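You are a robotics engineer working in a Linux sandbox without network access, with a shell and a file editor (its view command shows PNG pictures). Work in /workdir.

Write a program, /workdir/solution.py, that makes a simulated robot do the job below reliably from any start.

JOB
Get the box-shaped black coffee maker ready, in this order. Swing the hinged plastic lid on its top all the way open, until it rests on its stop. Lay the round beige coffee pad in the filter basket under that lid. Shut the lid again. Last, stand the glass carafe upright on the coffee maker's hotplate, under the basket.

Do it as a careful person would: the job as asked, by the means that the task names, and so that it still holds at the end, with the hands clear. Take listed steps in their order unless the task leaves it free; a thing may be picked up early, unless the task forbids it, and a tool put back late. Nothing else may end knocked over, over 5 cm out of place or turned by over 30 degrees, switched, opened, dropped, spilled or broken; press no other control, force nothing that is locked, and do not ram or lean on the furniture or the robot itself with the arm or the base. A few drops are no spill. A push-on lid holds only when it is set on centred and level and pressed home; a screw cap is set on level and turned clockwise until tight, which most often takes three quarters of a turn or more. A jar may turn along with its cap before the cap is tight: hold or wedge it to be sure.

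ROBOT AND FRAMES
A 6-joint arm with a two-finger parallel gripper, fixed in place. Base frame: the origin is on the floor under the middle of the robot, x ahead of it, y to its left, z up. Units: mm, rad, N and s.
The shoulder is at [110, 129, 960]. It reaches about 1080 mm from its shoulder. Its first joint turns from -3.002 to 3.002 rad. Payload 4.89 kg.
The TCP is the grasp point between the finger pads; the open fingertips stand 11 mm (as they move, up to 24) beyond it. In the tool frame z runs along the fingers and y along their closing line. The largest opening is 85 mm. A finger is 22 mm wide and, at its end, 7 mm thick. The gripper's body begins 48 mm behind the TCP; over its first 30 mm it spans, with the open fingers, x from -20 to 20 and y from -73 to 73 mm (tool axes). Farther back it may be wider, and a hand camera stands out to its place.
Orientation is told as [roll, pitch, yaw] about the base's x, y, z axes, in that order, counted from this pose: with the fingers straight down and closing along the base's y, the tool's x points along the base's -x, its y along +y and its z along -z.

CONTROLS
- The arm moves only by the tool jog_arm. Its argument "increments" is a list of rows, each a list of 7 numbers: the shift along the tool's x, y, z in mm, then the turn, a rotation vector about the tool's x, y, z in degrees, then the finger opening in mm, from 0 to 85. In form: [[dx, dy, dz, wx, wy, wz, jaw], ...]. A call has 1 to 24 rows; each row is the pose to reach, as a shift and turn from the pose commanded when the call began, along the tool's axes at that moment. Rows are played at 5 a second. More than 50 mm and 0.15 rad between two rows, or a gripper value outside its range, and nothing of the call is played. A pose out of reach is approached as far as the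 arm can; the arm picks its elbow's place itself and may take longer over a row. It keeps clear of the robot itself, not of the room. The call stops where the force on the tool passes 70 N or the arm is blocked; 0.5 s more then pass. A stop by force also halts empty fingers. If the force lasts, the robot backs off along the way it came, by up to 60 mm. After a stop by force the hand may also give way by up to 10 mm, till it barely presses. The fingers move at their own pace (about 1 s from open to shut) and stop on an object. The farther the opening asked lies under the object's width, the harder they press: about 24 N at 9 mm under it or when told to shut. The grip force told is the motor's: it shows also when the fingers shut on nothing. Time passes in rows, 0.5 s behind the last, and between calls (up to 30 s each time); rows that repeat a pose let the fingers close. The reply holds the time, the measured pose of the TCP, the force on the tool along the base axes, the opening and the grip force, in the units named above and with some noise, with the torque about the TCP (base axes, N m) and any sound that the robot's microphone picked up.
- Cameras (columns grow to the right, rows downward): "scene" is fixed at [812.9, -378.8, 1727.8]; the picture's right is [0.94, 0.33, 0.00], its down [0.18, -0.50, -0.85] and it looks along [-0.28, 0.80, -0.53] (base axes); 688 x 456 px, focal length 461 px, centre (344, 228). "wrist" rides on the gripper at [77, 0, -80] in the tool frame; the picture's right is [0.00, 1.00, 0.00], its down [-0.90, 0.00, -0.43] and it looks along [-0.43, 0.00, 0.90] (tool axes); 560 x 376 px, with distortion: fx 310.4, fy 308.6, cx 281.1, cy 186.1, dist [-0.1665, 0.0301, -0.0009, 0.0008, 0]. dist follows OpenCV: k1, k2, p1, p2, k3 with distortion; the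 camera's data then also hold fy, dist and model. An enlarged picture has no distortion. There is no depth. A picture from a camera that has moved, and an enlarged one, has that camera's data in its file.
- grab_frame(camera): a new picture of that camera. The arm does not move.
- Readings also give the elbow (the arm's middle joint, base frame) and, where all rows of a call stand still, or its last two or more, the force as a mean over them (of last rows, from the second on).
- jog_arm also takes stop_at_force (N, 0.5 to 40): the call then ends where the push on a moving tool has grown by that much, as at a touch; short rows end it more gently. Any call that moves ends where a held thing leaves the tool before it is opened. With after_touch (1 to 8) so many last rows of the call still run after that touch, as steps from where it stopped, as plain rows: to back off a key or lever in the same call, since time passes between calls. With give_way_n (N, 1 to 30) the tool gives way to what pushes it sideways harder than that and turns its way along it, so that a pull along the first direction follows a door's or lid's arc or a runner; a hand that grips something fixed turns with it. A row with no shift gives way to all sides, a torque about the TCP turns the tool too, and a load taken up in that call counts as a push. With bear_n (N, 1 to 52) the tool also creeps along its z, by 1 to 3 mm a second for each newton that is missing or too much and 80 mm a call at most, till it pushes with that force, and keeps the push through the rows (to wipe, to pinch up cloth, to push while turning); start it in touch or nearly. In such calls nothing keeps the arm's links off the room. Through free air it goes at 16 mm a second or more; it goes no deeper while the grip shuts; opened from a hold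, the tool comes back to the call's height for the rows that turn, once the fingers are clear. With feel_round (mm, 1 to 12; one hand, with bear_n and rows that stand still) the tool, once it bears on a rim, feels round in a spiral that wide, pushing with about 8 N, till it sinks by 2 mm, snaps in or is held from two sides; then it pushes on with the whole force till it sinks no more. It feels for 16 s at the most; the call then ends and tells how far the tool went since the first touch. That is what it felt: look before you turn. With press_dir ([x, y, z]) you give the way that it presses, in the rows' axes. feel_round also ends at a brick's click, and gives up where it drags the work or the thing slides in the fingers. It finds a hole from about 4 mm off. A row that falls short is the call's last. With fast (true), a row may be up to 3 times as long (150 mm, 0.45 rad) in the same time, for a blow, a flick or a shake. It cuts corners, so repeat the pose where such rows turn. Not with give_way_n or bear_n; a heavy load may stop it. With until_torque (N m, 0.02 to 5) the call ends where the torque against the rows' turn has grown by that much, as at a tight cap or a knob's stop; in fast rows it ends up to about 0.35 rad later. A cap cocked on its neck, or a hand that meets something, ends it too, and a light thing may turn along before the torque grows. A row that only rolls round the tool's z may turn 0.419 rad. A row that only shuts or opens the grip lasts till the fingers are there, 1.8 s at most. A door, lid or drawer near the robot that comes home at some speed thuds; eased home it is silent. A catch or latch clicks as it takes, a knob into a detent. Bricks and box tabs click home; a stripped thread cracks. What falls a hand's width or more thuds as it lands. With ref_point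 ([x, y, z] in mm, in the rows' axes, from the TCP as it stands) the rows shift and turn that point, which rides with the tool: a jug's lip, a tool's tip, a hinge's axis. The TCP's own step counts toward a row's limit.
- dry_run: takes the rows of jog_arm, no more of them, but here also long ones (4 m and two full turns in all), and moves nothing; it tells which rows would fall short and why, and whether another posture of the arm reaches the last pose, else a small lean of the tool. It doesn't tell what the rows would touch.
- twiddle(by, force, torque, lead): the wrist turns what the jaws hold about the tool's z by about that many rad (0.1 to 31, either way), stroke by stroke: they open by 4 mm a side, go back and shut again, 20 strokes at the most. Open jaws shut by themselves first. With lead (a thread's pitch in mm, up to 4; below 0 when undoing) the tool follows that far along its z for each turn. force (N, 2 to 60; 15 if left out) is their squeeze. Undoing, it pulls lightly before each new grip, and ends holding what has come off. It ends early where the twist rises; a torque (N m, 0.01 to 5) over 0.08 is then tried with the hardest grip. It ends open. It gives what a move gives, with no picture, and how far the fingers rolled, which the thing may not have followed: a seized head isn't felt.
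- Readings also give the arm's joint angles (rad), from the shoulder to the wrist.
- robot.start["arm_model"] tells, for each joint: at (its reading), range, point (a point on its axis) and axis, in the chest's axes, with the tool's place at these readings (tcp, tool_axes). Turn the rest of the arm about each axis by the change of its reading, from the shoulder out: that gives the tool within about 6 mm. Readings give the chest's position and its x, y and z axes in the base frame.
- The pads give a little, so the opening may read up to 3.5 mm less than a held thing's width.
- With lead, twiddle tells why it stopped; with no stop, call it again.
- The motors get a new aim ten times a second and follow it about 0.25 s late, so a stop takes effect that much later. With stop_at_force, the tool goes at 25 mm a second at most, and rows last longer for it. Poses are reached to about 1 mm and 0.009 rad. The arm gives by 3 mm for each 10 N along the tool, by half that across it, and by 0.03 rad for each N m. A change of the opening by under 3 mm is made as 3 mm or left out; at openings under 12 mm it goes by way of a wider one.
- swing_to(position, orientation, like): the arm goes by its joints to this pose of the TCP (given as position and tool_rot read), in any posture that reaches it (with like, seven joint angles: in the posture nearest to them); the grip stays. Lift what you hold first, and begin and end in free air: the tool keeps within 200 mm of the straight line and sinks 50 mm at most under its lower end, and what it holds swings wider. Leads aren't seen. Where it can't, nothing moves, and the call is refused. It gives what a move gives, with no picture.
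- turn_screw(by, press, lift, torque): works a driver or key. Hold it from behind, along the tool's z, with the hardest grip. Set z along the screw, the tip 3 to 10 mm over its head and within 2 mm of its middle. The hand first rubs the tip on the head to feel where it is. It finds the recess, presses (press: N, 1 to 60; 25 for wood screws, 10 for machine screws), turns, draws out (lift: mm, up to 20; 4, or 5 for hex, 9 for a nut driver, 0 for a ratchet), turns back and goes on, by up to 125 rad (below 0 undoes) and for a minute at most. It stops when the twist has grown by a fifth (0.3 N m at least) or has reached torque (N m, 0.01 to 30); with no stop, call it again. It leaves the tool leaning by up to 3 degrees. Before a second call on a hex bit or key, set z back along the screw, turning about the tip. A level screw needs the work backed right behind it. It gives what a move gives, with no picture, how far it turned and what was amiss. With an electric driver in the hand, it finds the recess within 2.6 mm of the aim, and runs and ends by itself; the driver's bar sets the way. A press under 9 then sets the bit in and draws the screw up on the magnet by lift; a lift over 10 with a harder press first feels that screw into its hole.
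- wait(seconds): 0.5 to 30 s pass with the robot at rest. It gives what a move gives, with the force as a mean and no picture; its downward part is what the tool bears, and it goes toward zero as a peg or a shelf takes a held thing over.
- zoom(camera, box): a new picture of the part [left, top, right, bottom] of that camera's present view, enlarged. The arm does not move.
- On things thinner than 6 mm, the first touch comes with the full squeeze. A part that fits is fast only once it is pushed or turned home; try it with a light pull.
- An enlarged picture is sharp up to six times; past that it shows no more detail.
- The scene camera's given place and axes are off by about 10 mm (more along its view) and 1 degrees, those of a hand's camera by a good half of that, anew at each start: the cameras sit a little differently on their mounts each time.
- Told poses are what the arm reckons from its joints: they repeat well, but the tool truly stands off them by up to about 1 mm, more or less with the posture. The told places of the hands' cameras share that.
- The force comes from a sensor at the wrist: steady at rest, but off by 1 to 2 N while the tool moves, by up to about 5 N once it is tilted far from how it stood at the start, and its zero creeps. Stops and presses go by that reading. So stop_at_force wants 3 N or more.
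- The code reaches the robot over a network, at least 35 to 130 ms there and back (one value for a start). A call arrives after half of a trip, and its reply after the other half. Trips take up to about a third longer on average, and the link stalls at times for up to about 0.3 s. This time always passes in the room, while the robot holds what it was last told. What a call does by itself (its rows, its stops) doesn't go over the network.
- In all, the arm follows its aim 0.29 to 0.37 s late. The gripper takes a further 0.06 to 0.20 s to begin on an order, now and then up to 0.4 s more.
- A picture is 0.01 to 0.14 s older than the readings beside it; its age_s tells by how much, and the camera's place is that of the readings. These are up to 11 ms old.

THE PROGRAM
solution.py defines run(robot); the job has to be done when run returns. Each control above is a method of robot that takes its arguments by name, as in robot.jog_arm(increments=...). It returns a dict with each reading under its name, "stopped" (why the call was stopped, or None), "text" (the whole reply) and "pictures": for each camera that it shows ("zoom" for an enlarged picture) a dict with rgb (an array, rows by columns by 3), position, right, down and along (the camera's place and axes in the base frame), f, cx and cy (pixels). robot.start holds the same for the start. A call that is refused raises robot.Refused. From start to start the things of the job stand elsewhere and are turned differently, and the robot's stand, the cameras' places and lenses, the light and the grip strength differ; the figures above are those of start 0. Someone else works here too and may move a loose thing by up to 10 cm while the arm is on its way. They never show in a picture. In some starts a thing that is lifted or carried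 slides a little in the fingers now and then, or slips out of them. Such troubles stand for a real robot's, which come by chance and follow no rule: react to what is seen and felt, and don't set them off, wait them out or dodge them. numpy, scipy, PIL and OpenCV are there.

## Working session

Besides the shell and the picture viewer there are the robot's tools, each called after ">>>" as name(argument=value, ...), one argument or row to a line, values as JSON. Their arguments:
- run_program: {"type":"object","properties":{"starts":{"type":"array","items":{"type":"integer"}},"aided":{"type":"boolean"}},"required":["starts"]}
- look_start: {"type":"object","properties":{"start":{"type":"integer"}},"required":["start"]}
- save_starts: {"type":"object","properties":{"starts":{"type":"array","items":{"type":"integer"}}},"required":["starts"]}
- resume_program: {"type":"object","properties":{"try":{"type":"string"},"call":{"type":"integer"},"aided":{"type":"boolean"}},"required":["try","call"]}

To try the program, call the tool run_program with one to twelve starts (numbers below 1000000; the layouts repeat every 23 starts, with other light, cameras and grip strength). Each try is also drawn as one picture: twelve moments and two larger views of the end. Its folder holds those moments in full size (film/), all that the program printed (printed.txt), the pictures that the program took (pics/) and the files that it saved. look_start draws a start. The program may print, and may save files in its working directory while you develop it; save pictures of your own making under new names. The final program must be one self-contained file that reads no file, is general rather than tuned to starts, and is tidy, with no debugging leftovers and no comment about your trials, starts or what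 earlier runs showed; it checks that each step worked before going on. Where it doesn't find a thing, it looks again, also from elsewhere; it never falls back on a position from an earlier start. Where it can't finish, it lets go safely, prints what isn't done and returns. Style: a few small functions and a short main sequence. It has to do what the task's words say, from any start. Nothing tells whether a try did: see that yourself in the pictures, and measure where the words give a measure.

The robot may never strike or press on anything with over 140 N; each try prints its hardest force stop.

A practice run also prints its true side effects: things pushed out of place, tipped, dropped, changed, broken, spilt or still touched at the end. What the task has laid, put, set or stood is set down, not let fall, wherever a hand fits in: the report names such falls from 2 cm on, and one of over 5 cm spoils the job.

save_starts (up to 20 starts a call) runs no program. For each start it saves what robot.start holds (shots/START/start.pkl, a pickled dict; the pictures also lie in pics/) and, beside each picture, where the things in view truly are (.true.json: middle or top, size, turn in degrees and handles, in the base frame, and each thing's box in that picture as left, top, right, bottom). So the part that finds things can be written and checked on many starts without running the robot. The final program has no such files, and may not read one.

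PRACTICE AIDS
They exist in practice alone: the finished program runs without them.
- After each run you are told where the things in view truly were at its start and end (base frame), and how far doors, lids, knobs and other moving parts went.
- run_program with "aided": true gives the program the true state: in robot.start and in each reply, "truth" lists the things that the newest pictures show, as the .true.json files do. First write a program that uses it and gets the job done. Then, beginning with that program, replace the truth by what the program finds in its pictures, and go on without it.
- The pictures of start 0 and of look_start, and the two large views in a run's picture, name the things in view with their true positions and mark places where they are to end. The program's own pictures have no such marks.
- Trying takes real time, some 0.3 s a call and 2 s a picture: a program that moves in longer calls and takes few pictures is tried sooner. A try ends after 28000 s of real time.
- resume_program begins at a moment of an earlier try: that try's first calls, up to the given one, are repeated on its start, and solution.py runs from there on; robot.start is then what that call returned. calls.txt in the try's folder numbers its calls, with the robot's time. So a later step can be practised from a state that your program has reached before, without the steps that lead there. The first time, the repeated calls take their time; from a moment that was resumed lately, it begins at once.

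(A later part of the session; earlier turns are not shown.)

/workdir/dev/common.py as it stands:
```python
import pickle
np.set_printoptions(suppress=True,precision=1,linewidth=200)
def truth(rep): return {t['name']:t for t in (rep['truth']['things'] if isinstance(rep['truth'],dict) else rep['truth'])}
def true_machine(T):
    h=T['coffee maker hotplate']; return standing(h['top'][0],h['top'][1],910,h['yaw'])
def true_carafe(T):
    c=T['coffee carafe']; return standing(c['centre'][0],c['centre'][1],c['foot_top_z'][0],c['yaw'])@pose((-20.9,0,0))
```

```bash
cd /workdir && ls -la . src dev && cat mk.sh && cat src/a_geometry.py src/b_arm.py
```

```text
.:
total 136
drwxr-xr-x 10 agent agent  4096 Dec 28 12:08 .
drwxr-xr-x 22 root  root   4096 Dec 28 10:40 ..
drwxr-xr-x  2 agent agent  4096 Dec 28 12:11 __pycache__
-rw-r--r--  1 agent agent   914 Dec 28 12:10 a.txt
-rw-r--r--  1 agent agent   958 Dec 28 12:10 b.txt
-rw-r--r--  1 agent agent  2048 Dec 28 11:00 ba.npy
-rw-r--r--  1 agent agent  2231 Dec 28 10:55 ba.py
-rw-r--r--  1 agent agent  1580 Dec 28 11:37 cal.pkl
drwxr-xr-x  2 agent agent  4096 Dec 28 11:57 dev
-rw-r--r--  1 agent agent  2352 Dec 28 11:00 geo.py
-rw-r--r--  1 agent agent  2324 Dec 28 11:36 load.py
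-rwxr-xr-x  1 agent agent   273 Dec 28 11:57 mk.sh
-rw-r--r--  1 agent agent  3490 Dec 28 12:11 mock.py
-rw-r--r--  1 agent agent   799 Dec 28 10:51 mont.py
drwxr-xr-x  2 agent agent  4096 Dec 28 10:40 pics
drwxr-xr-x 37 agent agent  4096 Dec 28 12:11 runs
drwxr-xr-x 42 agent agent  4096 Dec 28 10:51 shots
-rw-r--r--  1 agent agent   816 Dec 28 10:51 show.py
-rw-r--r--  1 agent agent 48250 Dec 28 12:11 solution.py
drwxr-xr-x  2 agent agent  4096 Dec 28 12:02 src
drwxr-xr-x  3 agent agent  4096 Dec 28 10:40 start0
-rw-r--r--  1 agent agent   905 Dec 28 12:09 t.py
drwxr-xr-x  2 agent agent  4096 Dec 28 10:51 v

dev:
total 68
drwxr-xr-x  2 agent agent 4096 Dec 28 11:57 .
drwxr-xr-x 10 agent agent 4096 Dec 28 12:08 ..
-rw-r--r--  1 agent agent  445 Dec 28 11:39 common.py
-rw-r--r--  1 agent agent 1199 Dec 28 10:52 e1.py
-rw-r--r--  1 agent agent 1777 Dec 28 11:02 e2.py
-rw-r--r--  1 agent agent  960 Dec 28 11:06 e3.py
-rw-r--r--  1 agent agent 1639 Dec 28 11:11 e4.py
-rw-r--r--  1 agent agent 1323 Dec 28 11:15 e5.py
-rw-r--r--  1 agent agent  809 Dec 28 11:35 e6.py
-rw-r--r--  1 agent agent 1619 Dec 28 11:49 e7.py
-rw-r--r--  1 agent agent  151 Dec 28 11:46 e8.py
-rw-r--r--  1 agent agent 1873 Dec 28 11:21 g1.py
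-rw-r--r--  1 agent agent 2250 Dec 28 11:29 g2.py
-rw-r--r--  1 agent agent  599 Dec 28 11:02 kin.py
-rw-r--r--  1 agent agent  371 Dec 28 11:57 l1.py
-rw-r--r--  1 agent agent 3424 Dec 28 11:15 lib0.py
-rw-r--r--  1 agent agent 1700 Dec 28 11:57 wrap.py

src:
total 64
drwxr-xr-x  2 agent agent 4096 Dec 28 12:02 .
drwxr-xr-x 10 agent agent 4096 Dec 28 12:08 ..
-rw-r--r--  1 agent agent 3088 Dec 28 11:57 a_geometry.py
-rw-r--r--  1 agent agent 9555 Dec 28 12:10 b_arm.py
-rw-r--r--  1 agent agent 9999 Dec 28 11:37 c_vision.py
-rw-r--r--  1 agent agent 5378 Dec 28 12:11 d_things.py
-rw-r--r--  1 agent agent 7622 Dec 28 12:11 e_kitchen.py
-rw-r--r--  1 agent agent 3823 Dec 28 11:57 f_lid.py
-rw-r--r--  1 agent agent 6263 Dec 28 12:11 g_carry.py
#!/bin/sh
cd /workdir
for f in src/*.py; do cat $f; echo; echo; done | python3 -c "
import re,sys
print(re.sub(r'\n{4,}','\n\n\n',sys.stdin.read()).rstrip())" > solution.py
[ $# -gt 0 ] && cat dev/common.py dev/wrap.py "$@" >> solution.py
python3 -m py_compile solution.py
"""Get the coffee maker ready: open its lid, lay the pad in, shut the lid, stand the carafe on the hotplate.

Lengths are in mm and poses are 4 x 4 matrices. The coffee maker's frame has its origin on the counter under the
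middle of the hotplate, x to its right and y to its back. The carafe's frame has its origin in the middle of its
foot and x towards its handle.
"""
import itertools
from types import SimpleNamespace

import cv2
import numpy as np
from scipy.optimize import least_squares
from scipy.spatial.transform import Rotation

UP = np.array([0.0, 0.0, 1.0])


class Trouble(Exception):
    """A step did not work."""


# ---------------------------------------------------------------- geometry

def unit(v):
    return v / np.linalg.norm(v, axis=-1, keepdims=True)


def pose(position=(0, 0, 0), turn=(0, 0, 0)):
    """A pose from a position and a rotation, given as a matrix or as a rotation vector."""
    T = np.eye(4)
    T[:3, :3] = turn if np.ndim(turn) == 2 else Rotation.from_rotvec(np.array(turn, float)).as_matrix()
    T[:3, 3] = position
    return T


def standing(x, y, z, degrees=0.0):
    return pose((x, y, z), (0, 0, np.radians(degrees)))


def inverse(T):
    return np.linalg.inv(T)


def carry(T, points):
    return np.asarray(points, float) @ T[:3, :3].T + T[:3, 3]


def heading(v):
    return np.degrees(np.arctan2(v[1], v[0]))


def wrap(degrees):
    return (degrees + 180) % 360 - 180


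def offset(A, B):
    """The shift and the rotation vector that lead from pose A to pose B, in A's axes."""
    D = inverse(A) @ B
    return D[:3, 3], Rotation.from_matrix(D[:3, :3]).as_rotvec()


def apart(A, B):
    return tuple(np.linalg.norm(part) for part in offset(A, B))


def line(corners, step=40.0, turn_step=0.12):
    """Poses along straight lines through the corners, without the first one."""
    poses = []
    for A, B in zip(corners, corners[1:]):
        shift, turn = offset(A, B)
        n = int(max(np.linalg.norm(shift) / step, np.linalg.norm(turn) / turn_step)) + 1
        poses += [A @ pose(shift * k / n, turn * k / n) for k in range(1, n + 1)]
    return poses


def hand_pose(point, azimuth, pitch, roll=0.0):
    """The hand pointing along an azimuth and pitched down. Unrolled, it closes level, with its camera below."""
    return pose(point, Rotation.from_euler("ZYZ", [azimuth, 90 + pitch, roll], degrees=True).as_matrix())


def raised(T, height):
    return pose((0, 0, height)) @ T


def drawn_back(T, distance):
    return T @ pose((0, 0, -distance))


def ring(radius, z, n=48, x=0.0, y=0.0):
    a = np.arange(n) * 2 * np.pi / n
    return np.column_stack([x + radius * np.cos(a), y + radius * np.sin(a), np.full(n, float(z))])


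def lattice(xs, ys, zs):
    return np.array(list(itertools.product(xs, ys, zs)), float)


def rounded(corners, radius):
    """Points on the convex body that reaches `radius` beyond the corners."""
    ball = np.vstack([ring(np.cos(a), np.sin(a), 12) for a in np.radians([-90, -60, -30, 0, 30, 60, 90])])
    return (np.asarray(corners, float)[:, None] + radius * ball).reshape(-1, 3)


# ---------------------------------------------------------------- the arm and the room

SHOULDER = np.array([60.0, 0.0, 960.0])
UPPER_ARM, FOREARM, SIDESTEP, WRIST, HAND = 425.0, 392.0, 134.0, 100.0, 242.0
JOINT_RANGE = np.array([[-2.8, -1.15, 0.25, -1.0, 0.3, -2.95], [2.8, 1.85, 2.8, 4.6, 2.8, 2.95]])
CAMERA_MOUNT = pose((77, 0, -80), Rotation.from_euler("YZ", [-25.5, 90], degrees=True).as_matrix())
HAND_BALLS = np.array([[0, 0, -85, 42], [0, 0, -125, 42], [0, 0, -165, 45], [0, 0, -205, 45], [0, 0, -242, 55],
                       [83, 0, -93, 26], [55, 0, -112, 18], [-50, 0, -92, 28], [0, 48, -58, 26], [0, -48, -58, 26]])
JAW_OPEN = 85.0


def fingertip(opening):
    """How far the fingertips stand beyond the TCP at an opening."""
    return np.sqrt(57.15 ** 2 - (opening / 2 - 5) ** 2) - 32.4


def finger_balls(opening):
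    return np.array([[0, side * (opening / 2 + 4), z, 14] for side in (-1, 1) for z in (8, -20)])


def joints_for(poses):
    """The joint angles, with elbow and wrist up, for a list of tool poses; the elbow is straight if out of reach."""
    T = np.asarray(poses).reshape(-1, 4, 4)
    x, y, z = T[:, :3, 0], T[:, :3, 1], T[:, :3, 2]
    centre = T[:, :3, 3] - HAND * z - SHOULDER
    q1 = np.arctan2(centre[:, 1], centre[:, 0]) - np.arcsin(np.minimum(SIDESTEP / np.hypot(*centre[:, :2].T), 1))
    out = np.column_stack([np.cos(q1), np.sin(q1), 0 * q1])
    side = np.cross(UP, out)
    axis = unit(np.cross(z, side))
    a, b = ((centre - WRIST * axis) * out).sum(1), (centre - WRIST * axis)[:, 2]
    q3 = np.arccos(np.clip((a * a + b * b - UPPER_ARM ** 2 - FOREARM ** 2) / (2 * UPPER_ARM * FOREARM), -1, 1))
    q2 = np.arctan2(a, b) - np.arctan2(FOREARM * np.sin(q3), UPPER_ARM + FOREARM * np.cos(q3))
    q4 = (q2 + q3 + np.arctan2(axis[:, 2], (axis * out).sum(1)) + 1.3) % (2 * np.pi) - 1.3
    q6 = np.arctan2((axis * y).sum(1), -(axis * x).sum(1))
    return np.column_stack([q1, q2, q3, q4, np.arccos((z * side).sum(1)), q6])


def links_at(joints):
    """The tool poses, and balls (x, y, z, radius) that wrap the arm and the hand, for rows of joint angles."""
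    q1, q2, q3, q4, q5, q6 = joints.T[:, :, None]
    out = np.hstack([np.cos(q1), np.sin(q1), 0 * q1])
    side = np.cross(UP, out)
    elbow = SHOULDER + UPPER_ARM * (out * np.sin(q2) + UP * np.cos(q2))
    wrist = elbow + FOREARM * (out * np.sin(q2 + q3) + UP * np.cos(q2 + q3))
    axis = out * np.cos(q2 + q3 - q4) - UP * np.sin(q2 + q3 - q4)
    z = side * np.cos(q5) - np.cross(axis, side) * np.sin(q5)
    x = -axis * np.cos(q6) - np.cross(z, axis) * np.sin(q6)
    T = np.tile(np.eye(4), (len(joints), 1, 1))
    T[:, :3] = np.stack([x, np.cross(z, x), z, wrist + SIDESTEP * side + WRIST * axis + HAND * z], axis=2)
    middles = [SHOULDER + (elbow - SHOULDER) * k + SIDESTEP * side for k in np.linspace(0, 1, 6)]
    middles += [elbow + (wrist - elbow) * k for k in np.linspace(0, 1, 7)] + [wrist + SIDESTEP * side]
    middles += [T[:, :3] @ np.append(ball[:3], 1) for ball in HAND_BALLS]
    radii = np.array([70, 55, 55, 55, 55, 70, 65, 48, 45, 45, 45, 45, 55, 58, *HAND_BALLS[:, 3]], float)
    return T, np.dstack([np.stack(middles, axis=1), np.tile(radii, (len(joints), 1))])


def block(frame, xs, ys, zs):
    """A box as (pose of its middle, half sizes)."""
    limits = np.array([xs, ys, zs], float)
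    return frame @ pose(limits.mean(1)), (limits[:, 1] - limits[:, 0]) / 2


ROBOT_BODY = [block(np.eye(4), (-135, -105), (-185, -155), (0, 1500)),
              block(np.eye(4), (-175, 5), (-225, -85), (1485, 1615)),
              block(np.eye(4), (-170, 200), (-210, 170), (0, 800))]


def furniture(machine):
    """The counters, walls, cupboards and appliances round the coffee maker."""
    return [block(machine, (-290, 870), (-155, 440), (-910, 0)),
            block(machine, (250, 870), (-2000, 440), (-910, 0)),
            block(machine, (850, 1000), (-2000, 440), (0, 1500)),
            block(machine, (-290, 870), (330, 600), (0, 1500)),
            block(machine, (-255, 275), (119, 440), (424, 1500)),
            block(machine @ standing(270, 101, 0, -45), (0, 390), (-35, 400), (424, 1500)),
            block(machine, (520, 870), (-685, -170), (455, 1500)),
            block(machine @ standing(520, 150, 0, -62), (0, 280), (-15, 260), (0, 205)),
            block(machine, (170, 340), (150, 380), (0, 215)),
            block(machine, (-315, -85), (-105, 90), (0, 250))]


def gap(balls, blocks):
    """For each row of balls, the least distance to the blocks."""
    least = np.full(len(balls), np.inf)
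    for middle, half in blocks:
        beyond = np.abs(carry(inverse(middle), balls[..., :3])) - half
        distance = np.linalg.norm(np.maximum(beyond, 0), axis=-1) + np.minimum(beyond.max(-1), 0)
        least = np.minimum(least, (distance - balls[..., 3]).min(1))
    return least


def clearance(joints, blocks, load=None):
    """For each row of joint angles, how far the arm (and a load of balls in the tool frame) keeps off things."""
    T, balls = links_at(joints)
    own = np.linalg.norm(balls[:, :10, None, :3] - balls[:, None, 14:, :3], axis=-1)
    own = (own - balls[:, :10, None, 3] - balls[:, None, 14:, 3]).min((1, 2))
    if load is not None:
        middles = np.einsum("nij,kj->nki", T[:, :3, :3], load[:, :3]) + T[:, None, :3, 3]
        balls = np.hstack([balls, np.dstack([middles, np.tile(load[:, 3], (len(T), 1))])])
    inside = ((joints >= JOINT_RANGE[0]) & (joints <= JOINT_RANGE[1])).all(1)
    return np.where(inside, np.minimum(gap(balls, blocks + ROBOT_BODY), own + 15), -np.inf)


def passable(poses, blocks, margin=12.0):
    """Whether the arm can follow these poses without a jump and keep its distance."""
    joints = joints_for(poses)
    return (np.abs(np.diff(joints, axis=0)) < 0.6).all() and clearance(joints, blocks).min() >= margin


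def joint_route(start, goals, blocks, load, margin=30.0):
    """Joint angles that lead to the first goal that can be reached, directly or by the shortest clear detour."""
    def leg(a, b):
        return np.linspace(a, b, int(np.abs(b - a).max() / 0.04) + 2)

    def clear(route):
        room = clearance(route, blocks, load)
        travelled = np.append(0, np.cumsum(np.abs(np.diff(route[:, :5], axis=0)).max(1)))
        needed = np.minimum(room[0] - 2 + 60 * travelled, room[-1] - 2 + 60 * (travelled[-1] - travelled))
        return np.isfinite(room).all() and (room >= np.minimum(needed, margin)).all()

    start, rng = np.clip(start, *JOINT_RANGE), np.random.default_rng(0)
    for goal in goals:
        if clear(leg(start, goal)):
            return leg(start, goal)
        scatter = rng.normal(size=(2000, 6)) * rng.uniform(0.05, 0.6, (2000, 1))
        vias = start + (goal - start) * rng.random((2000, 1)) + scatter
        vias = vias[clearance(vias, blocks, load) >= margin]
        for via in sorted(vias, key=lambda v: np.linalg.norm(v - start) + np.linalg.norm(v - goal))[::4]:
            route = np.vstack([leg(start, via), leg(via, goal)[1:]])
            if clear(route):
                return route
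    raise Trouble("there is no clear way for the arm")


class Arm:
    """Moves the tool to poses in the base frame and keeps the latest readings."""

    def __init__(self, robot):
        self.robot = robot
        self.jaw = JAW_OPEN
        self.read(robot.start)

    def read(self, reply):
        turn = Rotation.from_euler("xyz", reply["tool_rot"]).as_matrix() @ np.diag([-1.0, 1.0, -1.0])
        self.tool = pose(reply["position"], turn)
        self.force = np.array(reply["force"], float)
        self.opening = reply["opening"]
        self.stopped = reply["stopped"]

    def play(self, poses, **options):
        rows = []
        for T in poses:
            shift, turn = offset(self.tool, T)
            rows.append([*shift.tolist(), *np.degrees(turn).tolist(), float(self.jaw)])
        self.read(self.robot.jog_arm(increments=rows, **options))

    def follow(self, corners, step=40.0, touch=None):
        """Go through the corners in straight lines. Tells whether something stopped the tool on the way."""
        options = {"stop_at_force": touch} if touch else {}
        ahead = line([self.tool, *corners], step, min(0.12, step / 200))
        while ahead:
            lead_in = line([self.tool, ahead[0]], 48.0, 0.14)
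            count = max(25 - len(lead_in), 1)
            self.play((lead_in + ahead[1:count])[:24], **options)
            ahead = ahead[count:]
            if self.stopped:
                return True
        return False

    def move(self, *corners, step=40.0, touch=None):
        """Go through the corners, on a way that should be free."""
        if self.follow(corners, step, touch):
            raise Trouble("the arm was stopped on its way")
        distance, angle = apart(self.tool, corners[-1])
        if distance > 8 or angle > 0.08:
            raise Trouble("the arm fell short")

    def travel(self, goals, blocks):
        """Go through free air, round the blocks, to the first of the goals that can be reached."""
        poses = links_at(joint_route(joints_for(self.tool)[0], joints_for(goals), blocks, finger_balls(self.jaw)))[0]
        corners = [self.tool]
        for T, following in zip(poses, poses[1:]):
            distance, angle = apart(corners[-1], following)
            if distance > 39 or angle > 0.115:
                corners.append(T)
        self.move(*corners[1:], poses[-1])

    def set_jaw(self, opening):
        self.jaw = float(np.clip(opening, 0, JAW_OPEN))
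        self.play([self.tool] * 4)
```

```bash
cd /workdir && cat src/c_vision.py src/d_things.py
```

```text
# ---------------------------------------------------------------- pictures

class View:
    """A picture with its camera; `mount` corrects the camera's told pose."""

    def __init__(self, picture, mount=np.eye(4)):
        self.rgb = np.asarray(picture["rgb"], np.float32)
        axes = np.column_stack([picture["right"], picture["down"], picture["along"]])
        self.told = pose(picture["position"], Rotation.from_matrix(axes).as_matrix())
        self.camera = self.told @ mount
        self.focal = np.array([picture["f"], picture.get("fy") or picture["f"]])
        self.centre = np.array([picture["cx"], picture["cy"]]) - 0.5
        self.lens = np.array(picture["dist"] if "dist" in picture else np.zeros(5), float)
        self.light = np.log(self.rgb.mean(2) + 8)
        self.hidden = np.zeros(self.light.shape, np.uint8)

    def project(self, points):
        seen = (points - self.camera[:3, 3]) @ self.camera[:3, :3]
        x, y = np.moveaxis(seen[..., :2] / np.maximum(seen[..., 2:], 1.0), -1, 0)
        k1, k2, p1, p2, k3 = self.lens
        r2 = x * x + y * y
        scale = 1 + r2 * (k1 + r2 * (k2 + r2 * k3)) + 2 * p1 * y + 2 * p2 * x
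        pixels = np.stack([x * scale + p2 * r2, y * scale + p1 * r2], axis=-1) * self.focal + self.centre
        return np.clip(pixels, -9999, 9999)

    def sample(self, image, pixels):
        """The image's values at a 2-D array of pixels; NaN where nothing is seen."""
        image = np.where(self.hidden, np.nan, image).astype(np.float32)
        return cv2.remap(image, pixels.astype(np.float32), None, cv2.INTER_LINEAR, borderValue=np.nan)

    def hull(self, points):
        """The indices of the points that form the outline of a convex body."""
        return cv2.convexHull(self.project(points).astype(np.float32), returnPoints=False)[:, 0]

    def cover(self, points):
        """A mask of the pixels that a convex body covers."""
        outline = np.round(self.project(points[self.hull(points)]) * 8).astype(np.int32)
        return cv2.fillConvexPoly(np.zeros_like(self.hidden), outline, 1, shift=3)

    def hide_fingers(self, tool, opening):
        tip = fingertip(opening)
        for side in (-1, 1):
            inner = opening / 2 - 2
            pad = lattice((-13, 13), (side * inner, side * (inner + 14)), (tip + 2, tip - 42))
            knuckle = lattice((-21, 21), (side * (inner - 6), side * 78), (tip - 38, -75))
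            self.hidden |= self.cover(carry(tool, pad)) | self.cover(carry(tool, knuckle))


def floor_grid(middle, half, step):
    """A square grid of level points round a point."""
    steps = np.arange(-half, half + step / 2, step)
    x, y = np.meshgrid(steps, steps)
    return np.dstack([x, y, 0 * x]) + middle


def search(view, marks, middle, half, step, turns, allowed=None):
    """The level pose near `middle` at which marks (image, points, weight) score best, and that score."""
    border = int(max(np.hypot(*points[:, :2].T).max() for _, points, _ in marks) / step) + 1
    wide = floor_grid(middle, half + border * step, step)
    places = wide[border:-border, border:-border]
    size = len(places)
    scores = np.zeros((len(turns), size, size), np.float32)
    for image, points, weight in marks:
        for z in np.unique(points[:, 2]):
            layer = np.nan_to_num(view.sample(image, view.project(wide + z * UP))) * (weight / len(points))
            for score, turn in zip(scores, turns):
                shifts = carry(standing(0, 0, 0, turn), points[points[:, 2] == z])[:, :2] / step
                for i, j in np.round(shifts).astype(int) + border:
                    score += layer[j:j + size, i:i + size]
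    if allowed is not None:
        scores[:, ~allowed(places)] = -np.inf
    k, j, i = np.unravel_index(scores.argmax(), scores.shape)
    return standing(*places[j, i], turns[k]), float(scores.max())


def outline(view, parts, spacing=5.0):
    """Points on the visible outline of a set of convex parts, with their outward directions in the picture."""
    points, normals = [], []
    for part in parts:
        corners = part[view.hull(part)]
        pixels = view.project(corners)
        for a, b, along in zip(corners, np.roll(corners, -1, 0), np.roll(pixels, -1, 0) - pixels):
            n = int(min(np.linalg.norm(along), 1000) / spacing + 0.7)
            points += [a + (b - a) * (k + 0.5) / n for k in range(n)]
            normals += [(along[1], -along[0])] * n
    points, normals = np.reshape(points, (-1, 3)), unit(np.reshape(normals, (-1, 2)))
    if not len(points):
        return points, normals
    covered = np.max([view.cover(part) for part in parts], axis=0)
    free = view.sample(covered, (view.project(points) + 3 * normals)[None])[0] == 0
    return points[free], normals[free]


def edges(view, image, points, normals, reach):
    """How far along each normal the image steps up most clearly, and by how much."""
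    steps = np.arange(-reach - 3, reach + 4)
    across = view.project(points)[:, None] + steps[:, None] * normals[:, None]
    along = normals[:, None, ::-1] * (1, -1)
    profile = np.mean([view.sample(image, across + k * along) for k in (-2, -1, 0, 1, 2)], axis=0)
    rise = np.nan_to_num(profile[:, 3:-1] + profile[:, 4:] - profile[:, 1:-3] - profile[:, :-4]) / 2
    best = (np.minimum(rise[:, 1:-1], 0.4 + 0.2 * rise[:, 1:-1]) * (1 - 0.4 * (steps[3:-3] / reach) ** 2)).argmax(1)
    before, peak, after = (rise[np.arange(len(rise)), best + k] for k in range(3))
    fraction = np.clip((after - before) / np.maximum(2 * (2 * peak - before - after), 1e-6), -0.5, 0.5)
    return best - reach + fraction, peak


def fit(views, image_of, parts, start, freedom, reaches=(12, 8, 5, 3, 2)):
    """Fit the outline of a body, darker inside than out, to the views.

    `freedom` tells how far it may be off along and about its own axes. Gives its pose and the share of the outline
    that lies on an edge.
    """
    free = np.flatnonzero(freedom)
    spread = np.array(freedom, float)[free]

    def placed(x):
        change = np.zeros(6)
        change[free] = x * spread
        return start @ pose(change[:3], change[3:])

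    def misfit(x):
        T = placed(x)
        return np.concatenate([((view.project(carry(T, own)) - target) * normals).sum(1)
                               for view, own, target, normals in matches] + [x])

    x, share = np.zeros(len(free)), 0.0
    images = [image_of(view) for view in views]
    for reach in reaches:
        T, matches, count = placed(x), [], 0
        for view, image in zip(views, images):
            points, normals = outline(view, [carry(T, part) for part in parts])
            count += len(points)
            if len(points):
                depth = np.linalg.norm(T[:3, 3] - view.camera[:3, 3])
                shift, strength = edges(view, image, points, normals, int(reach * view.focal[0] / depth) + 2)
                keep = strength > 0.1
                target = view.project(points) + shift[:, None] * normals
                matches.append((view, carry(inverse(T), points[keep]), target[keep], normals[keep]))
        if count < 20:
            return T, 0.0
        result = least_squares(misfit, x, loss="cauchy", f_scale=max(reach / 3, 1.0))
        x, share = result.x, (np.abs(result.fun[:-len(x)]) < 1.5).sum() / count
    return placed(x), share


def calibrate(views, middle):
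    """The correction of the hand camera's mount that makes the counter's grain agree between views."""
    def mount(x):
        return pose(x[:3], x[3:] / 500)

    def on_counter(camera, seen):
        rays = seen @ camera[:3, :3].T
        return camera[:2, 3] + rays[:, :2] * ((middle[2] - camera[2, 3]) / rays[:, 2:])

    def misfit(x):
        gaps = [on_counter(a.told @ mount(x), seen_a) - on_counter(b.told @ mount(x), seen_b)
                for a, b, seen_a, seen_b in matches]
        return np.concatenate([np.ravel(part) for part in [*gaps, x / 20]])

    x, grid = np.zeros(6), floor_grid(middle, 260, 1.0)
    for reach in (45, 12, 5):
        grains, matches = [], []
        for view in views:
            view.camera = view.told @ mount(x)
            top_view = view.sample(view.light, view.project(grid))
            grains.append(cv2.GaussianBlur(top_view, None, 0.7) - cv2.GaussianBlur(top_view, None, 3))
        for (a, grain_a), (b, grain_b) in itertools.combinations(zip(views, grains), 2):
            here, there = matching_patches(grain_a, np.nan_to_num(grain_b), reach)
            if len(here):
                matches.append((a, b, carry(inverse(a.camera), grid[0, 0] + here),
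                                carry(inverse(b.camera), grid[0, 0] + there)))
        result = least_squares(misfit, x, loss="soft_l1" if reach > 20 else "cauchy", f_scale=0.5)
        x = result.x
    if len(matches) < len(views) or (np.abs(result.fun) < 1).sum() < 200:
        raise Trouble("the hand camera could not be calibrated")
    return mount(x)


def matching_patches(first, second, reach, half=20):
    """The middles (column, row, 0) of patches of the first image, and where each is found again in the second."""
    here, there = [], []
    places = range(half + reach, len(first) - half - reach - 1, 36)
    for i, j in itertools.product(places, places):
        patch = first[j - half:j + half + 1, i - half:i + half + 1]
        if np.isnan(patch).any():
            continue
        wide = half + reach
        fits = cv2.matchTemplate(second[j - wide:j + wide + 1, i - wide:i + wide + 1], patch, cv2.TM_CCOEFF_NORMED)
        v, u = np.unravel_index(fits.argmax(), fits.shape)
        others = cv2.circle(fits.copy(), (int(u), int(v)), 3, 0, -1)
        if fits[v, u] > max(0.25, 1.4 * others.max()) and 0 < min(u, v) and max(u, v) < 2 * reach:
            fine = [(c - a) / (2 * (2 * b - a - c)) for a, b, c in (fits[v, u - 1:u + 2], fits[v - 1:v + 2, u])]
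            here.append((i, j, 0))
            there.append((i + u - reach + fine[0], j + v - reach + fine[1], 0))
    return np.array(here), np.array(there)


# ---------------------------------------------------------------- what the things look like

COUNTER_HEIGHT = 910.0


def darkness(view):
    return np.clip((np.median(view.light) - view.light - 0.45) / 0.3, -1, 1)


def redness(view):
    red, green, blue = np.moveaxis(cv2.GaussianBlur(view.rgb, None, 1), -1, 0)
    return np.clip(((red - green) / (red + green + 16) - 0.15) / 0.1, -1, 1)


def machine_marks(view):
    """The black coffee maker beside the black kettle, both on the red tray."""
    body = np.vstack([lattice((-55, 0, 55), (-50, 0, 60, 125), (240,)), lattice((-55, 55), (85, 125), (100, 170)),
                      lattice((-60, 0, 60), (-55, 0, 60), (30,))])
    kettle = np.vstack([ring(50, z, 8, -170, -5) for z in (100, 170)])
    tray = np.vstack([lattice(range(-260, 81, 20), (-100,), (8,)), lattice((-265, 85), range(-80, 1, 20), (8,))])
    around = np.vstack([lattice((130, 160), range(-50, 151, 40), (0,)), lattice(range(-260, 81, 40), (-145,), (0,))])
    dark = darkness(view)
    return [(dark, body, 1.0), (dark, kettle, 0.5), (redness(view), tray, 1.0), (dark, around, -0.5)]


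HINGE = np.array([0.0, 140.0, 248.0])


def hinged(degrees):
    """The motion of the lid, in the coffee maker's frame, when it swings open by an angle."""
    return pose(HINGE, (-np.radians(degrees), 0, 0)) @ pose(-HINGE)


def lid_parts(degrees):
    plate = rounded(lattice((-66.3, 66.3), (-61, 137), (240.4, 244.2)), 3)
    tab = rounded(lattice((-21.3, 21.3), (-78.4, -60), (243.9,)), 3)
    return [carry(hinged(degrees), part) for part in (plate, tab)]


BASKET = np.array([0.0, 2.6, 236.0])
MACHINE_PARTS = [rounded(lattice((-62.2, 62.2), (-55.5, 132), (14.3, 25.8)), 8),
                 rounded(lattice((-62.4, 62.4), (78, 130), (40, 230)), 5),
                 np.vstack([ring(65.4, 0), ring(60.8, -51), ring(45, -62)]) + BASKET]


def red_light(view):
    return np.log(view.rgb[..., 0] + 8)


PAD_PARTS = [rounded(np.vstack([ring(28.5, 3, 24), ring(28.5, 13, 24)]), 3)]


def not_beige(view):
    red, green, blue = np.moveaxis(cv2.GaussianBlur(view.rgb, None, 1), -1, 0)
    return -np.log(np.maximum(red + green - 1.3 * blue, 0) + 12)


def pad_marks(view):
    """A beige disc on a darker ground."""
    image = not_beige(view)
    ground = cv2.medianBlur(np.uint8(-40 * image), 101) / -40
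    beige = np.clip((ground - image - 0.4) / 0.25, -1, 1) / 2
    return [(beige, np.vstack([ring(26, 16, 12), ring(18, 16, 6)]), 1.0), (beige, ring(48, 8, 18), -1.0)]


RIM, BAND = ring(45.5, 112.9, 30), ring(49.5, 92.2, 30)
HANDLE = np.array([[54, 0, 101.6], [83, 0, 100.8], [91.6, 0, 93.7], [92, 0, 40.7], [85.7, 0, 31.8], [60, 0, 26.3]])
CARAFE_PARTS = [np.array([RIM[k], RIM[k - 1], BAND[k], BAND[k - 1]]) for k in range(len(RIM))]
CARAFE_PARTS += [rounded(pair, 6.4) for pair in zip(HANDLE, HANDLE[1:])]


def graininess(view):
    """High on the speckled counter, low on smooth black plastic."""
    grain = np.abs(view.light - cv2.medianBlur(view.light, 5))
    return view.light + 0.3 * np.log(cv2.GaussianBlur(grain, None, 1.2) + 0.01)


def carafe_marks(view):
    """The carafe's black band and handle, each against what is seen beside it."""
    image = graininess(view)
    image = np.clip(image - cv2.GaussianBlur(image, None, 20), -0.6, 0.15)
    handle = np.vstack([lattice((62, 72, 82), (0,), (101,)), lattice((92,), (0,), (88, 75, 60, 45))])
    beside = np.vstack([handle + (0, 16, 0), handle - (0, 16, 0)])
    return [(image, ring(47, 101, 36), -1.0), (image, ring(28, 101, 18), 0.5), (image, ring(70, 101, 36), 0.5),
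            (image, handle, -0.4), (image, beside, 0.4)]


def carafe_blocks(place):
    body = [block(place @ standing(0, 0, 0, turn), (-52, 52), (-30, 30), (0, 113)) for turn in (0, 60, 120)]
    return body + [block(place, (50, 99), (-7, 7), (20, 108))]


def handle_grips(pitches):
    return [hand_pose((82, 0, 90), 180, pitch) for pitch in pitches]


def rim_grips():
    """Grips on the carafe's band, which slopes inwards, at places away from the handle."""
    return [standing(0, 0, 0, turn) @ pose((0, 45, 108), (np.radians(11), 0, 0)) @ hand_pose((0, 0, 0), azimuth, pitch)
            for pitch in (75, 90, 60, 45) for azimuth in (0, 180) for turn in range(-30, 211, 15)]


def pad_grips(pitches, rolls=(0,)):
    """Grips across the pad with the fingertips just off the counter."""
    def height(pitch):
        return 1 + fingertip(63) * np.sin(np.radians(pitch)) + 11 * np.cos(np.radians(pitch))

    return [hand_pose((0, 0, height(pitch)), azimuth, pitch, roll)
            for pitch in pitches for roll in rolls for azimuth in sorted(range(-165, 181, 15), key=abs)]


PAD = SimpleNamespace(
    name="coffee pad", marks=pad_marks, least_score=0.45, turns=np.zeros(1), image=not_beige, parts=PAD_PARTS,
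    freedom=(15, 15, 0, 0, 0, 0), height=16, radius=32, blocks=lambda T: [block(T, (-32, 32), (-32, 32), (0, 16))],
    grips=pad_grips((90, 80)), other_grips=pad_grips((70, 60, 50), (0, 180)),
    jaws=(84, 55, 70), widths=(58, 68), lifts=(25, 150))
CARAFE = SimpleNamespace(
    name="carafe", marks=carafe_marks, least_score=0.3, turns=np.arange(0, 360, 6), image=graininess,
    parts=CARAFE_PARTS, freedom=(15, 15, 0, 0, 0, 0.2), height=113, radius=56, blocks=carafe_blocks,
    grips=handle_grips((30, 36, 25)), other_grips=rim_grips(),
    jaws=(36, 0, 36), widths=(3, 17), lifts=(25,))
```

```bash
cd /workdir && cat src/e_kitchen.py src/f_lid.py
```

```text
# ---------------------------------------------------------------- finding things

class Kitchen:
    """The robot with what it knows of the room: the coffee maker, its lid's angle and the loose things."""

    def __init__(self, robot):
        self.robot, self.arm = robot, Arm(robot)
        self.mount = np.eye(4)
        self.room = self.machine = None
        self.lid = 0.0
        self.places = {}

    def loose(self, but=None):
        return [part for thing in (PAD, CARAFE) if thing is not but and thing.name in self.places
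                for part in thing.blocks(self.places[thing.name])]

    def obstacles(self, but=None):
        lid = self.machine @ hinged(self.lid)
        return furniture(self.room) + self.loose(but) + [
            block(self.machine, (-70, 70), (-88, 140), (0, 38)), block(self.machine, (-67, 67), (72, 140), (0, 236)),
            block(self.machine, (-62, 62), (-60, 72), (174, 218)),
            block(lid, (-69, 69), (-64, 140), (237, 247)), block(lid, (-24, 24), (-82, -60), (237, 247))]

    def no_go(self):
        """What to keep off when travelling: loose things may stand anywhere on the counter."""
        return self.obstacles() + [block(self.room, (250, 870), (-2000, 0), (0, 113))]

    def go(self, goals):
        self.arm.travel(goals, self.no_go())

    def scene(self):
        return View(self.robot.grab_frame(camera="scene")["pictures"]["scene"])

    def snap(self, points=None):
        """A picture from the hand camera, enlarged round the points if any are given."""
        view = View(self.robot.grab_frame(camera="wrist")["pictures"]["wrist"], self.mount)
        if points is not None:
            size, pixels = np.array(view.light.shape[::-1]), view.project(points)
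            half = size * np.clip((np.ptp(pixels, axis=0) / size).max() / 2 + 0.03, 0.1, 0.5)
            middle = np.clip((pixels.min(0) + pixels.max(0)) / 2, half, size - half)
            box = np.round([*(middle - half), *(middle + half)]).astype(int).tolist()
            view = View(self.robot.zoom(camera="wrist", box=box)["pictures"]["zoom"], self.mount)
        view.hide_fingers(self.arm.tool, self.arm.opening)
        return view

    def aim(self, target, distance, azimuth, pitch, roll=0.0):
        """Point the hand camera at a target, from as near to the given side as the arm gets."""
        changes = sorted(itertools.product(range(-90, 181, 30), range(-50, 51, 10), range(-30, 31, 10)),
                         key=lambda change: abs(change[0]) / 3 + abs(change[1]) + abs(change[2]))
        poses = [hand_pose(target, azimuth + turn, pitch + tilt, roll) @ standing(0, 0, -distance - more, 90)
                 @ inverse(CAMERA_MOUNT) for more, turn, tilt in changes]
        free = clearance(joints_for(poses), self.no_go(), finger_balls(JAW_OPEN)) > 30
        self.arm.jaw = JAW_OPEN
        self.go(np.array(poses)[free][:80:8])

    def on_counter(self, places):
        x, y, _ = np.moveaxis(carry(inverse(self.room), places), -1, 0)
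        return (x < 820) & (y < -50) & (y > -1200) & ((x > 240) | ((x > 100) & (y > -165)))


def bearing(point):
    return heading(point - SHOULDER)


def lookout(azimuth):
    """A pose high above the robot's stand from which the hand camera looks out into the room."""
    return links_at(np.radians([[azimuth - 8, -6, 48, 67, 90, 0]]))[0][0]


def find_machine(kitchen):
    """Spot the coffee maker with the scene camera and confirm it with the hand camera, looking round if need be."""
    middle = np.array([*SHOULDER[:2], COUNTER_HEIGHT])
    view = kitchen.scene()
    guess, _ = search(view, machine_marks(view), middle, 1000, 14, range(0, 360, 10))
    for azimuth in (np.clip(bearing(guess[:3, 3]), -70, 120), -60, -20, 20, 60, 100):
        kitchen.arm.travel(lookout(azimuth), [])
        view = kitchen.snap()
        guess, score = search(view, machine_marks(view), middle, 1000, 8, range(0, 360, 4))
        if score > 1.8:
            kitchen.room = kitchen.machine = guess
            return
    raise Trouble("the coffee maker is not to be seen")


def calibrate_camera(kitchen):
    middle = carry(kitchen.room, (380, -330, 0))
    views = []
    for x, y, distance, turn, pitch, roll in [(0, 0, 480, 0, 55, 0), (40, 60, 320, -45, 55, -35),
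                                              (-30, 50, 420, 0, 65, -80), (80, 0, 340, 0, 45, 0),
                                              (40, -60, 420, 45, 55, 35), (-30, -50, 300, 0, 65, 80)]:
        target = carry(standing(*middle, bearing(middle)), (x, y, 0))
        kitchen.aim(target, distance, bearing(middle) + turn, pitch, roll)
        views.append(kitchen.snap())
    kitchen.mount = calibrate(views, middle)


def lid_angle(views, machine):
    hinge = machine @ pose(HINGE)
    fits = [fit(views, red_light, [part - HINGE for part in lid_parts(0)], hinge @ pose(turn=(-angle, 0, 0)),
                (0, 0, 0, 0.2, 0, 0), (14, 6, 3)) for angle in np.radians(range(0, 91, 6))]
    return -np.degrees(offset(hinge, max(fits, key=lambda found: found[1])[0])[1][0])


def measure_machine(kitchen):
    """Measure the coffee maker's place and its lid's angle from two sides."""
    top = 250 + 220 * np.sin(np.radians(kitchen.lid))
    views = []
    for azimuth, pitch in ((130, 15), (78, 25)):
        kitchen.aim(carry(kitchen.machine, (0, 20, 0.52 * top)), 290 + 0.45 * top,
                    heading(kitchen.machine[:3, 0]) + azimuth, pitch)
        views.append(kitchen.snap(carry(kitchen.machine, lattice((-80, 80), (-70, 140), (0, top)))))
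    for reaches in ((30, 20, 12, 8, 5), (5, 3, 2)):
        parts = MACHINE_PARTS + lid_parts(kitchen.lid)
        machine, share = fit(views, red_light, parts, kitchen.machine, (25, 25, 2, 0, 0, 0.1), reaches)
        kitchen.machine, kitchen.lid = machine, lid_angle(views, machine)
    if share < 0.55:
        raise Trouble("the coffee maker could not be measured")


def get_bearings(kitchen):
    find_machine(kitchen)
    calibrate_camera(kitchen)
    measure_machine(kitchen)
    kitchen.room = standing(*kitchen.machine[:2, 3], COUNTER_HEIGHT, heading(kitchen.machine[:3, 0]))


def locate(view, thing, near, within):
    """The exact pose of a thing that should stand near a pose, or None."""
    guess, score = search(view, thing.marks(view), near[:3, 3], within, 3, heading(near[:3, 0]) + thing.turns)
    place, share = fit([view], thing.image, thing.parts, guess, thing.freedom, (8, 5, 3, 2))
    return place if score > thing.least_score and share > 0.5 else None


def wide_views(kitchen):
    """Pictures of the counter, from one place after another."""
    yield kitchen.scene()
    for turn, y in itertools.product((0, 35, -35), (-450, -200, -750)):
        target = carry(kitchen.room, (430, y, 0))
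        kitchen.aim(target, 500, bearing(target) + turn, 50)
        yield kitchen.snap()


def find(kitchen, thing):
    """Spot a loose thing on the counter from afar and measure it from close by."""
    for view in wide_views(kitchen):
        guess, score = search(view, thing.marks(view), carry(kitchen.room, (480, -600, 0)), 700, 5,
                              thing.turns[::2], kitchen.on_counter)
        if score > thing.least_score:
            spot = guess[:3, 3]
            kitchen.aim(spot + thing.height / 2 * UP, 320, bearing(spot), 55)
            view = kitchen.snap(ring(130, thing.height / 2) + spot)
            place = locate(view, thing, standing(*spot, bearing(spot)), 120)
            if place is not None:
                kitchen.places[thing.name] = place
                return place
    raise Trouble(f"the {thing.name} is not to be seen")
# ---------------------------------------------------------------- the lid

LID_STOP, SHELF_FRONT = 88.0, 119.0
UPPER_EDGE, LOWER_EDGE = -11.0, 11.0


def at_lid(kitchen, degrees, along, under, edge, pitch=30.0):
    """The hand with an edge of its shut fingertips at a point of the lid, measured from the hinge."""
    point = carry(kitchen.machine @ hinged(degrees), HINGE - (0, along, under))
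    return hand_pose(point, heading(kitchen.machine[:3, 1]), pitch) @ pose((-edge, 0, -fingertip(0)))


def arc(first, last):
    return np.linspace(first, last, int(abs(last - first) / 4) + 2)


def reach_for(kitchen, goal, jaw, distance=70.0):
    """Come to a pose along the fingers' direction."""
    kitchen.go(drawn_back(goal, distance))
    kitchen.arm.set_jaw(jaw)
    kitchen.arm.move(goal, step=5, touch=8)


def lift_lid(kitchen, degrees):
    """Swing the lid up with the fingertips under its tab."""
    arm = kitchen.arm
    reach_for(kitchen, at_lid(kitchen, kitchen.lid, 210, 20, UPPER_EDGE), 0)
    arm.move(*[at_lid(kitchen, angle, 210, 7, UPPER_EDGE) for angle in arc(kitchen.lid, degrees)])
    kitchen.lid = degrees
    arm.move(drawn_back(arm.tool, 60))


def draw_forward(kitchen, distance):
    """Slide the coffee maker forward by the basket's front wall."""
    arm = kitchen.arm
    pinch = kitchen.machine @ hand_pose((0, -58, 230), 90, 90, 90)
    choices = [pinch, pinch @ standing(0, 0, 0, 180)]
    pinch = choices[clearance(joints_for(choices), kitchen.obstacles()).argmax()]
    reach_for(kitchen, pinch, 30)
    arm.set_jaw(0)
    if arm.opening < 2:
        raise Trouble("the basket's wall was missed")
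    arm.move(pose(-(distance + 4) * kitchen.machine[:3, 1]) @ pinch, step=3)
    kitchen.machine = kitchen.machine @ pose((0, -distance, 0))
    arm.set_jaw(30)
    arm.move(drawn_back(arm.tool, 70))


def press_to_stop(kitchen):
    arm = kitchen.arm
    reach_for(kitchen, at_lid(kitchen, kitchen.lid, 190, 22, UPPER_EDGE), 0, 50)
    arm.move(at_lid(kitchen, LID_STOP - 3, 190, 10.5, UPPER_EDGE), step=8)
    arm.follow([at_lid(kitchen, LID_STOP + 1, 190, 10.5, UPPER_EDGE)], step=1.5, touch=5)
    kitchen.lid = LID_STOP
    arm.move(drawn_back(arm.tool, 8), step=1.5)
    arm.move(drawn_back(arm.tool, 50))


def open_lid(kitchen):
    """Open the lid to its stop. The shelf above is in its way, so the coffee maker has to come forward a little."""
    if kitchen.lid < 65:
        lift_lid(kitchen, 74)
    lid_end = carry(inverse(kitchen.room) @ kitchen.machine @ hinged(LID_STOP), (0, -82, 247))
    if lid_end[1] > SHELF_FRONT - 5:
        draw_forward(kitchen, lid_end[1] - SHELF_FRONT + 14)
    measure_machine(kitchen)
    press_to_stop(kitchen)
    measure_machine(kitchen)
    if kitchen.lid < LID_STOP - 1.5:
        raise Trouble("the lid is short of its stop")


def shut_lid(kitchen):
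    """Hook the fingertips over the tab, lead the lid down and press it home."""
    arm = kitchen.arm
    first = min(kitchen.lid, LID_STOP)
    if first > 45:
        reach_for(kitchen, at_lid(kitchen, first, 232, -5, LOWER_EDGE, 25), 0)
        arm.follow([at_lid(kitchen, first, 213, -5, LOWER_EDGE, 25)], step=1.5, touch=4)
        along = np.linalg.norm(carry(arm.tool, (LOWER_EDGE, 0, fingertip(0))) - carry(kitchen.machine, HINGE)) - 1
    else:
        along = 200
        reach_for(kitchen, at_lid(kitchen, first, along, -15, LOWER_EDGE, 25), 0)
    arm.move(*[at_lid(kitchen, angle, np.interp(angle, (25, 75), (200, along)), 0, LOWER_EDGE, 25)
               for angle in arc(first, 4)], step=15)
    arm.follow([at_lid(kitchen, -2, 200, 0, LOWER_EDGE, 25)], step=1.5, touch=8)
    kitchen.lid = 0.0
    arm.move(raised(arm.tool, 20), drawn_back(raised(arm.tool, 20), 50))
    measure_machine(kitchen)
    if kitchen.lid > 1.5:
        raise Trouble("the lid is not shut")
```

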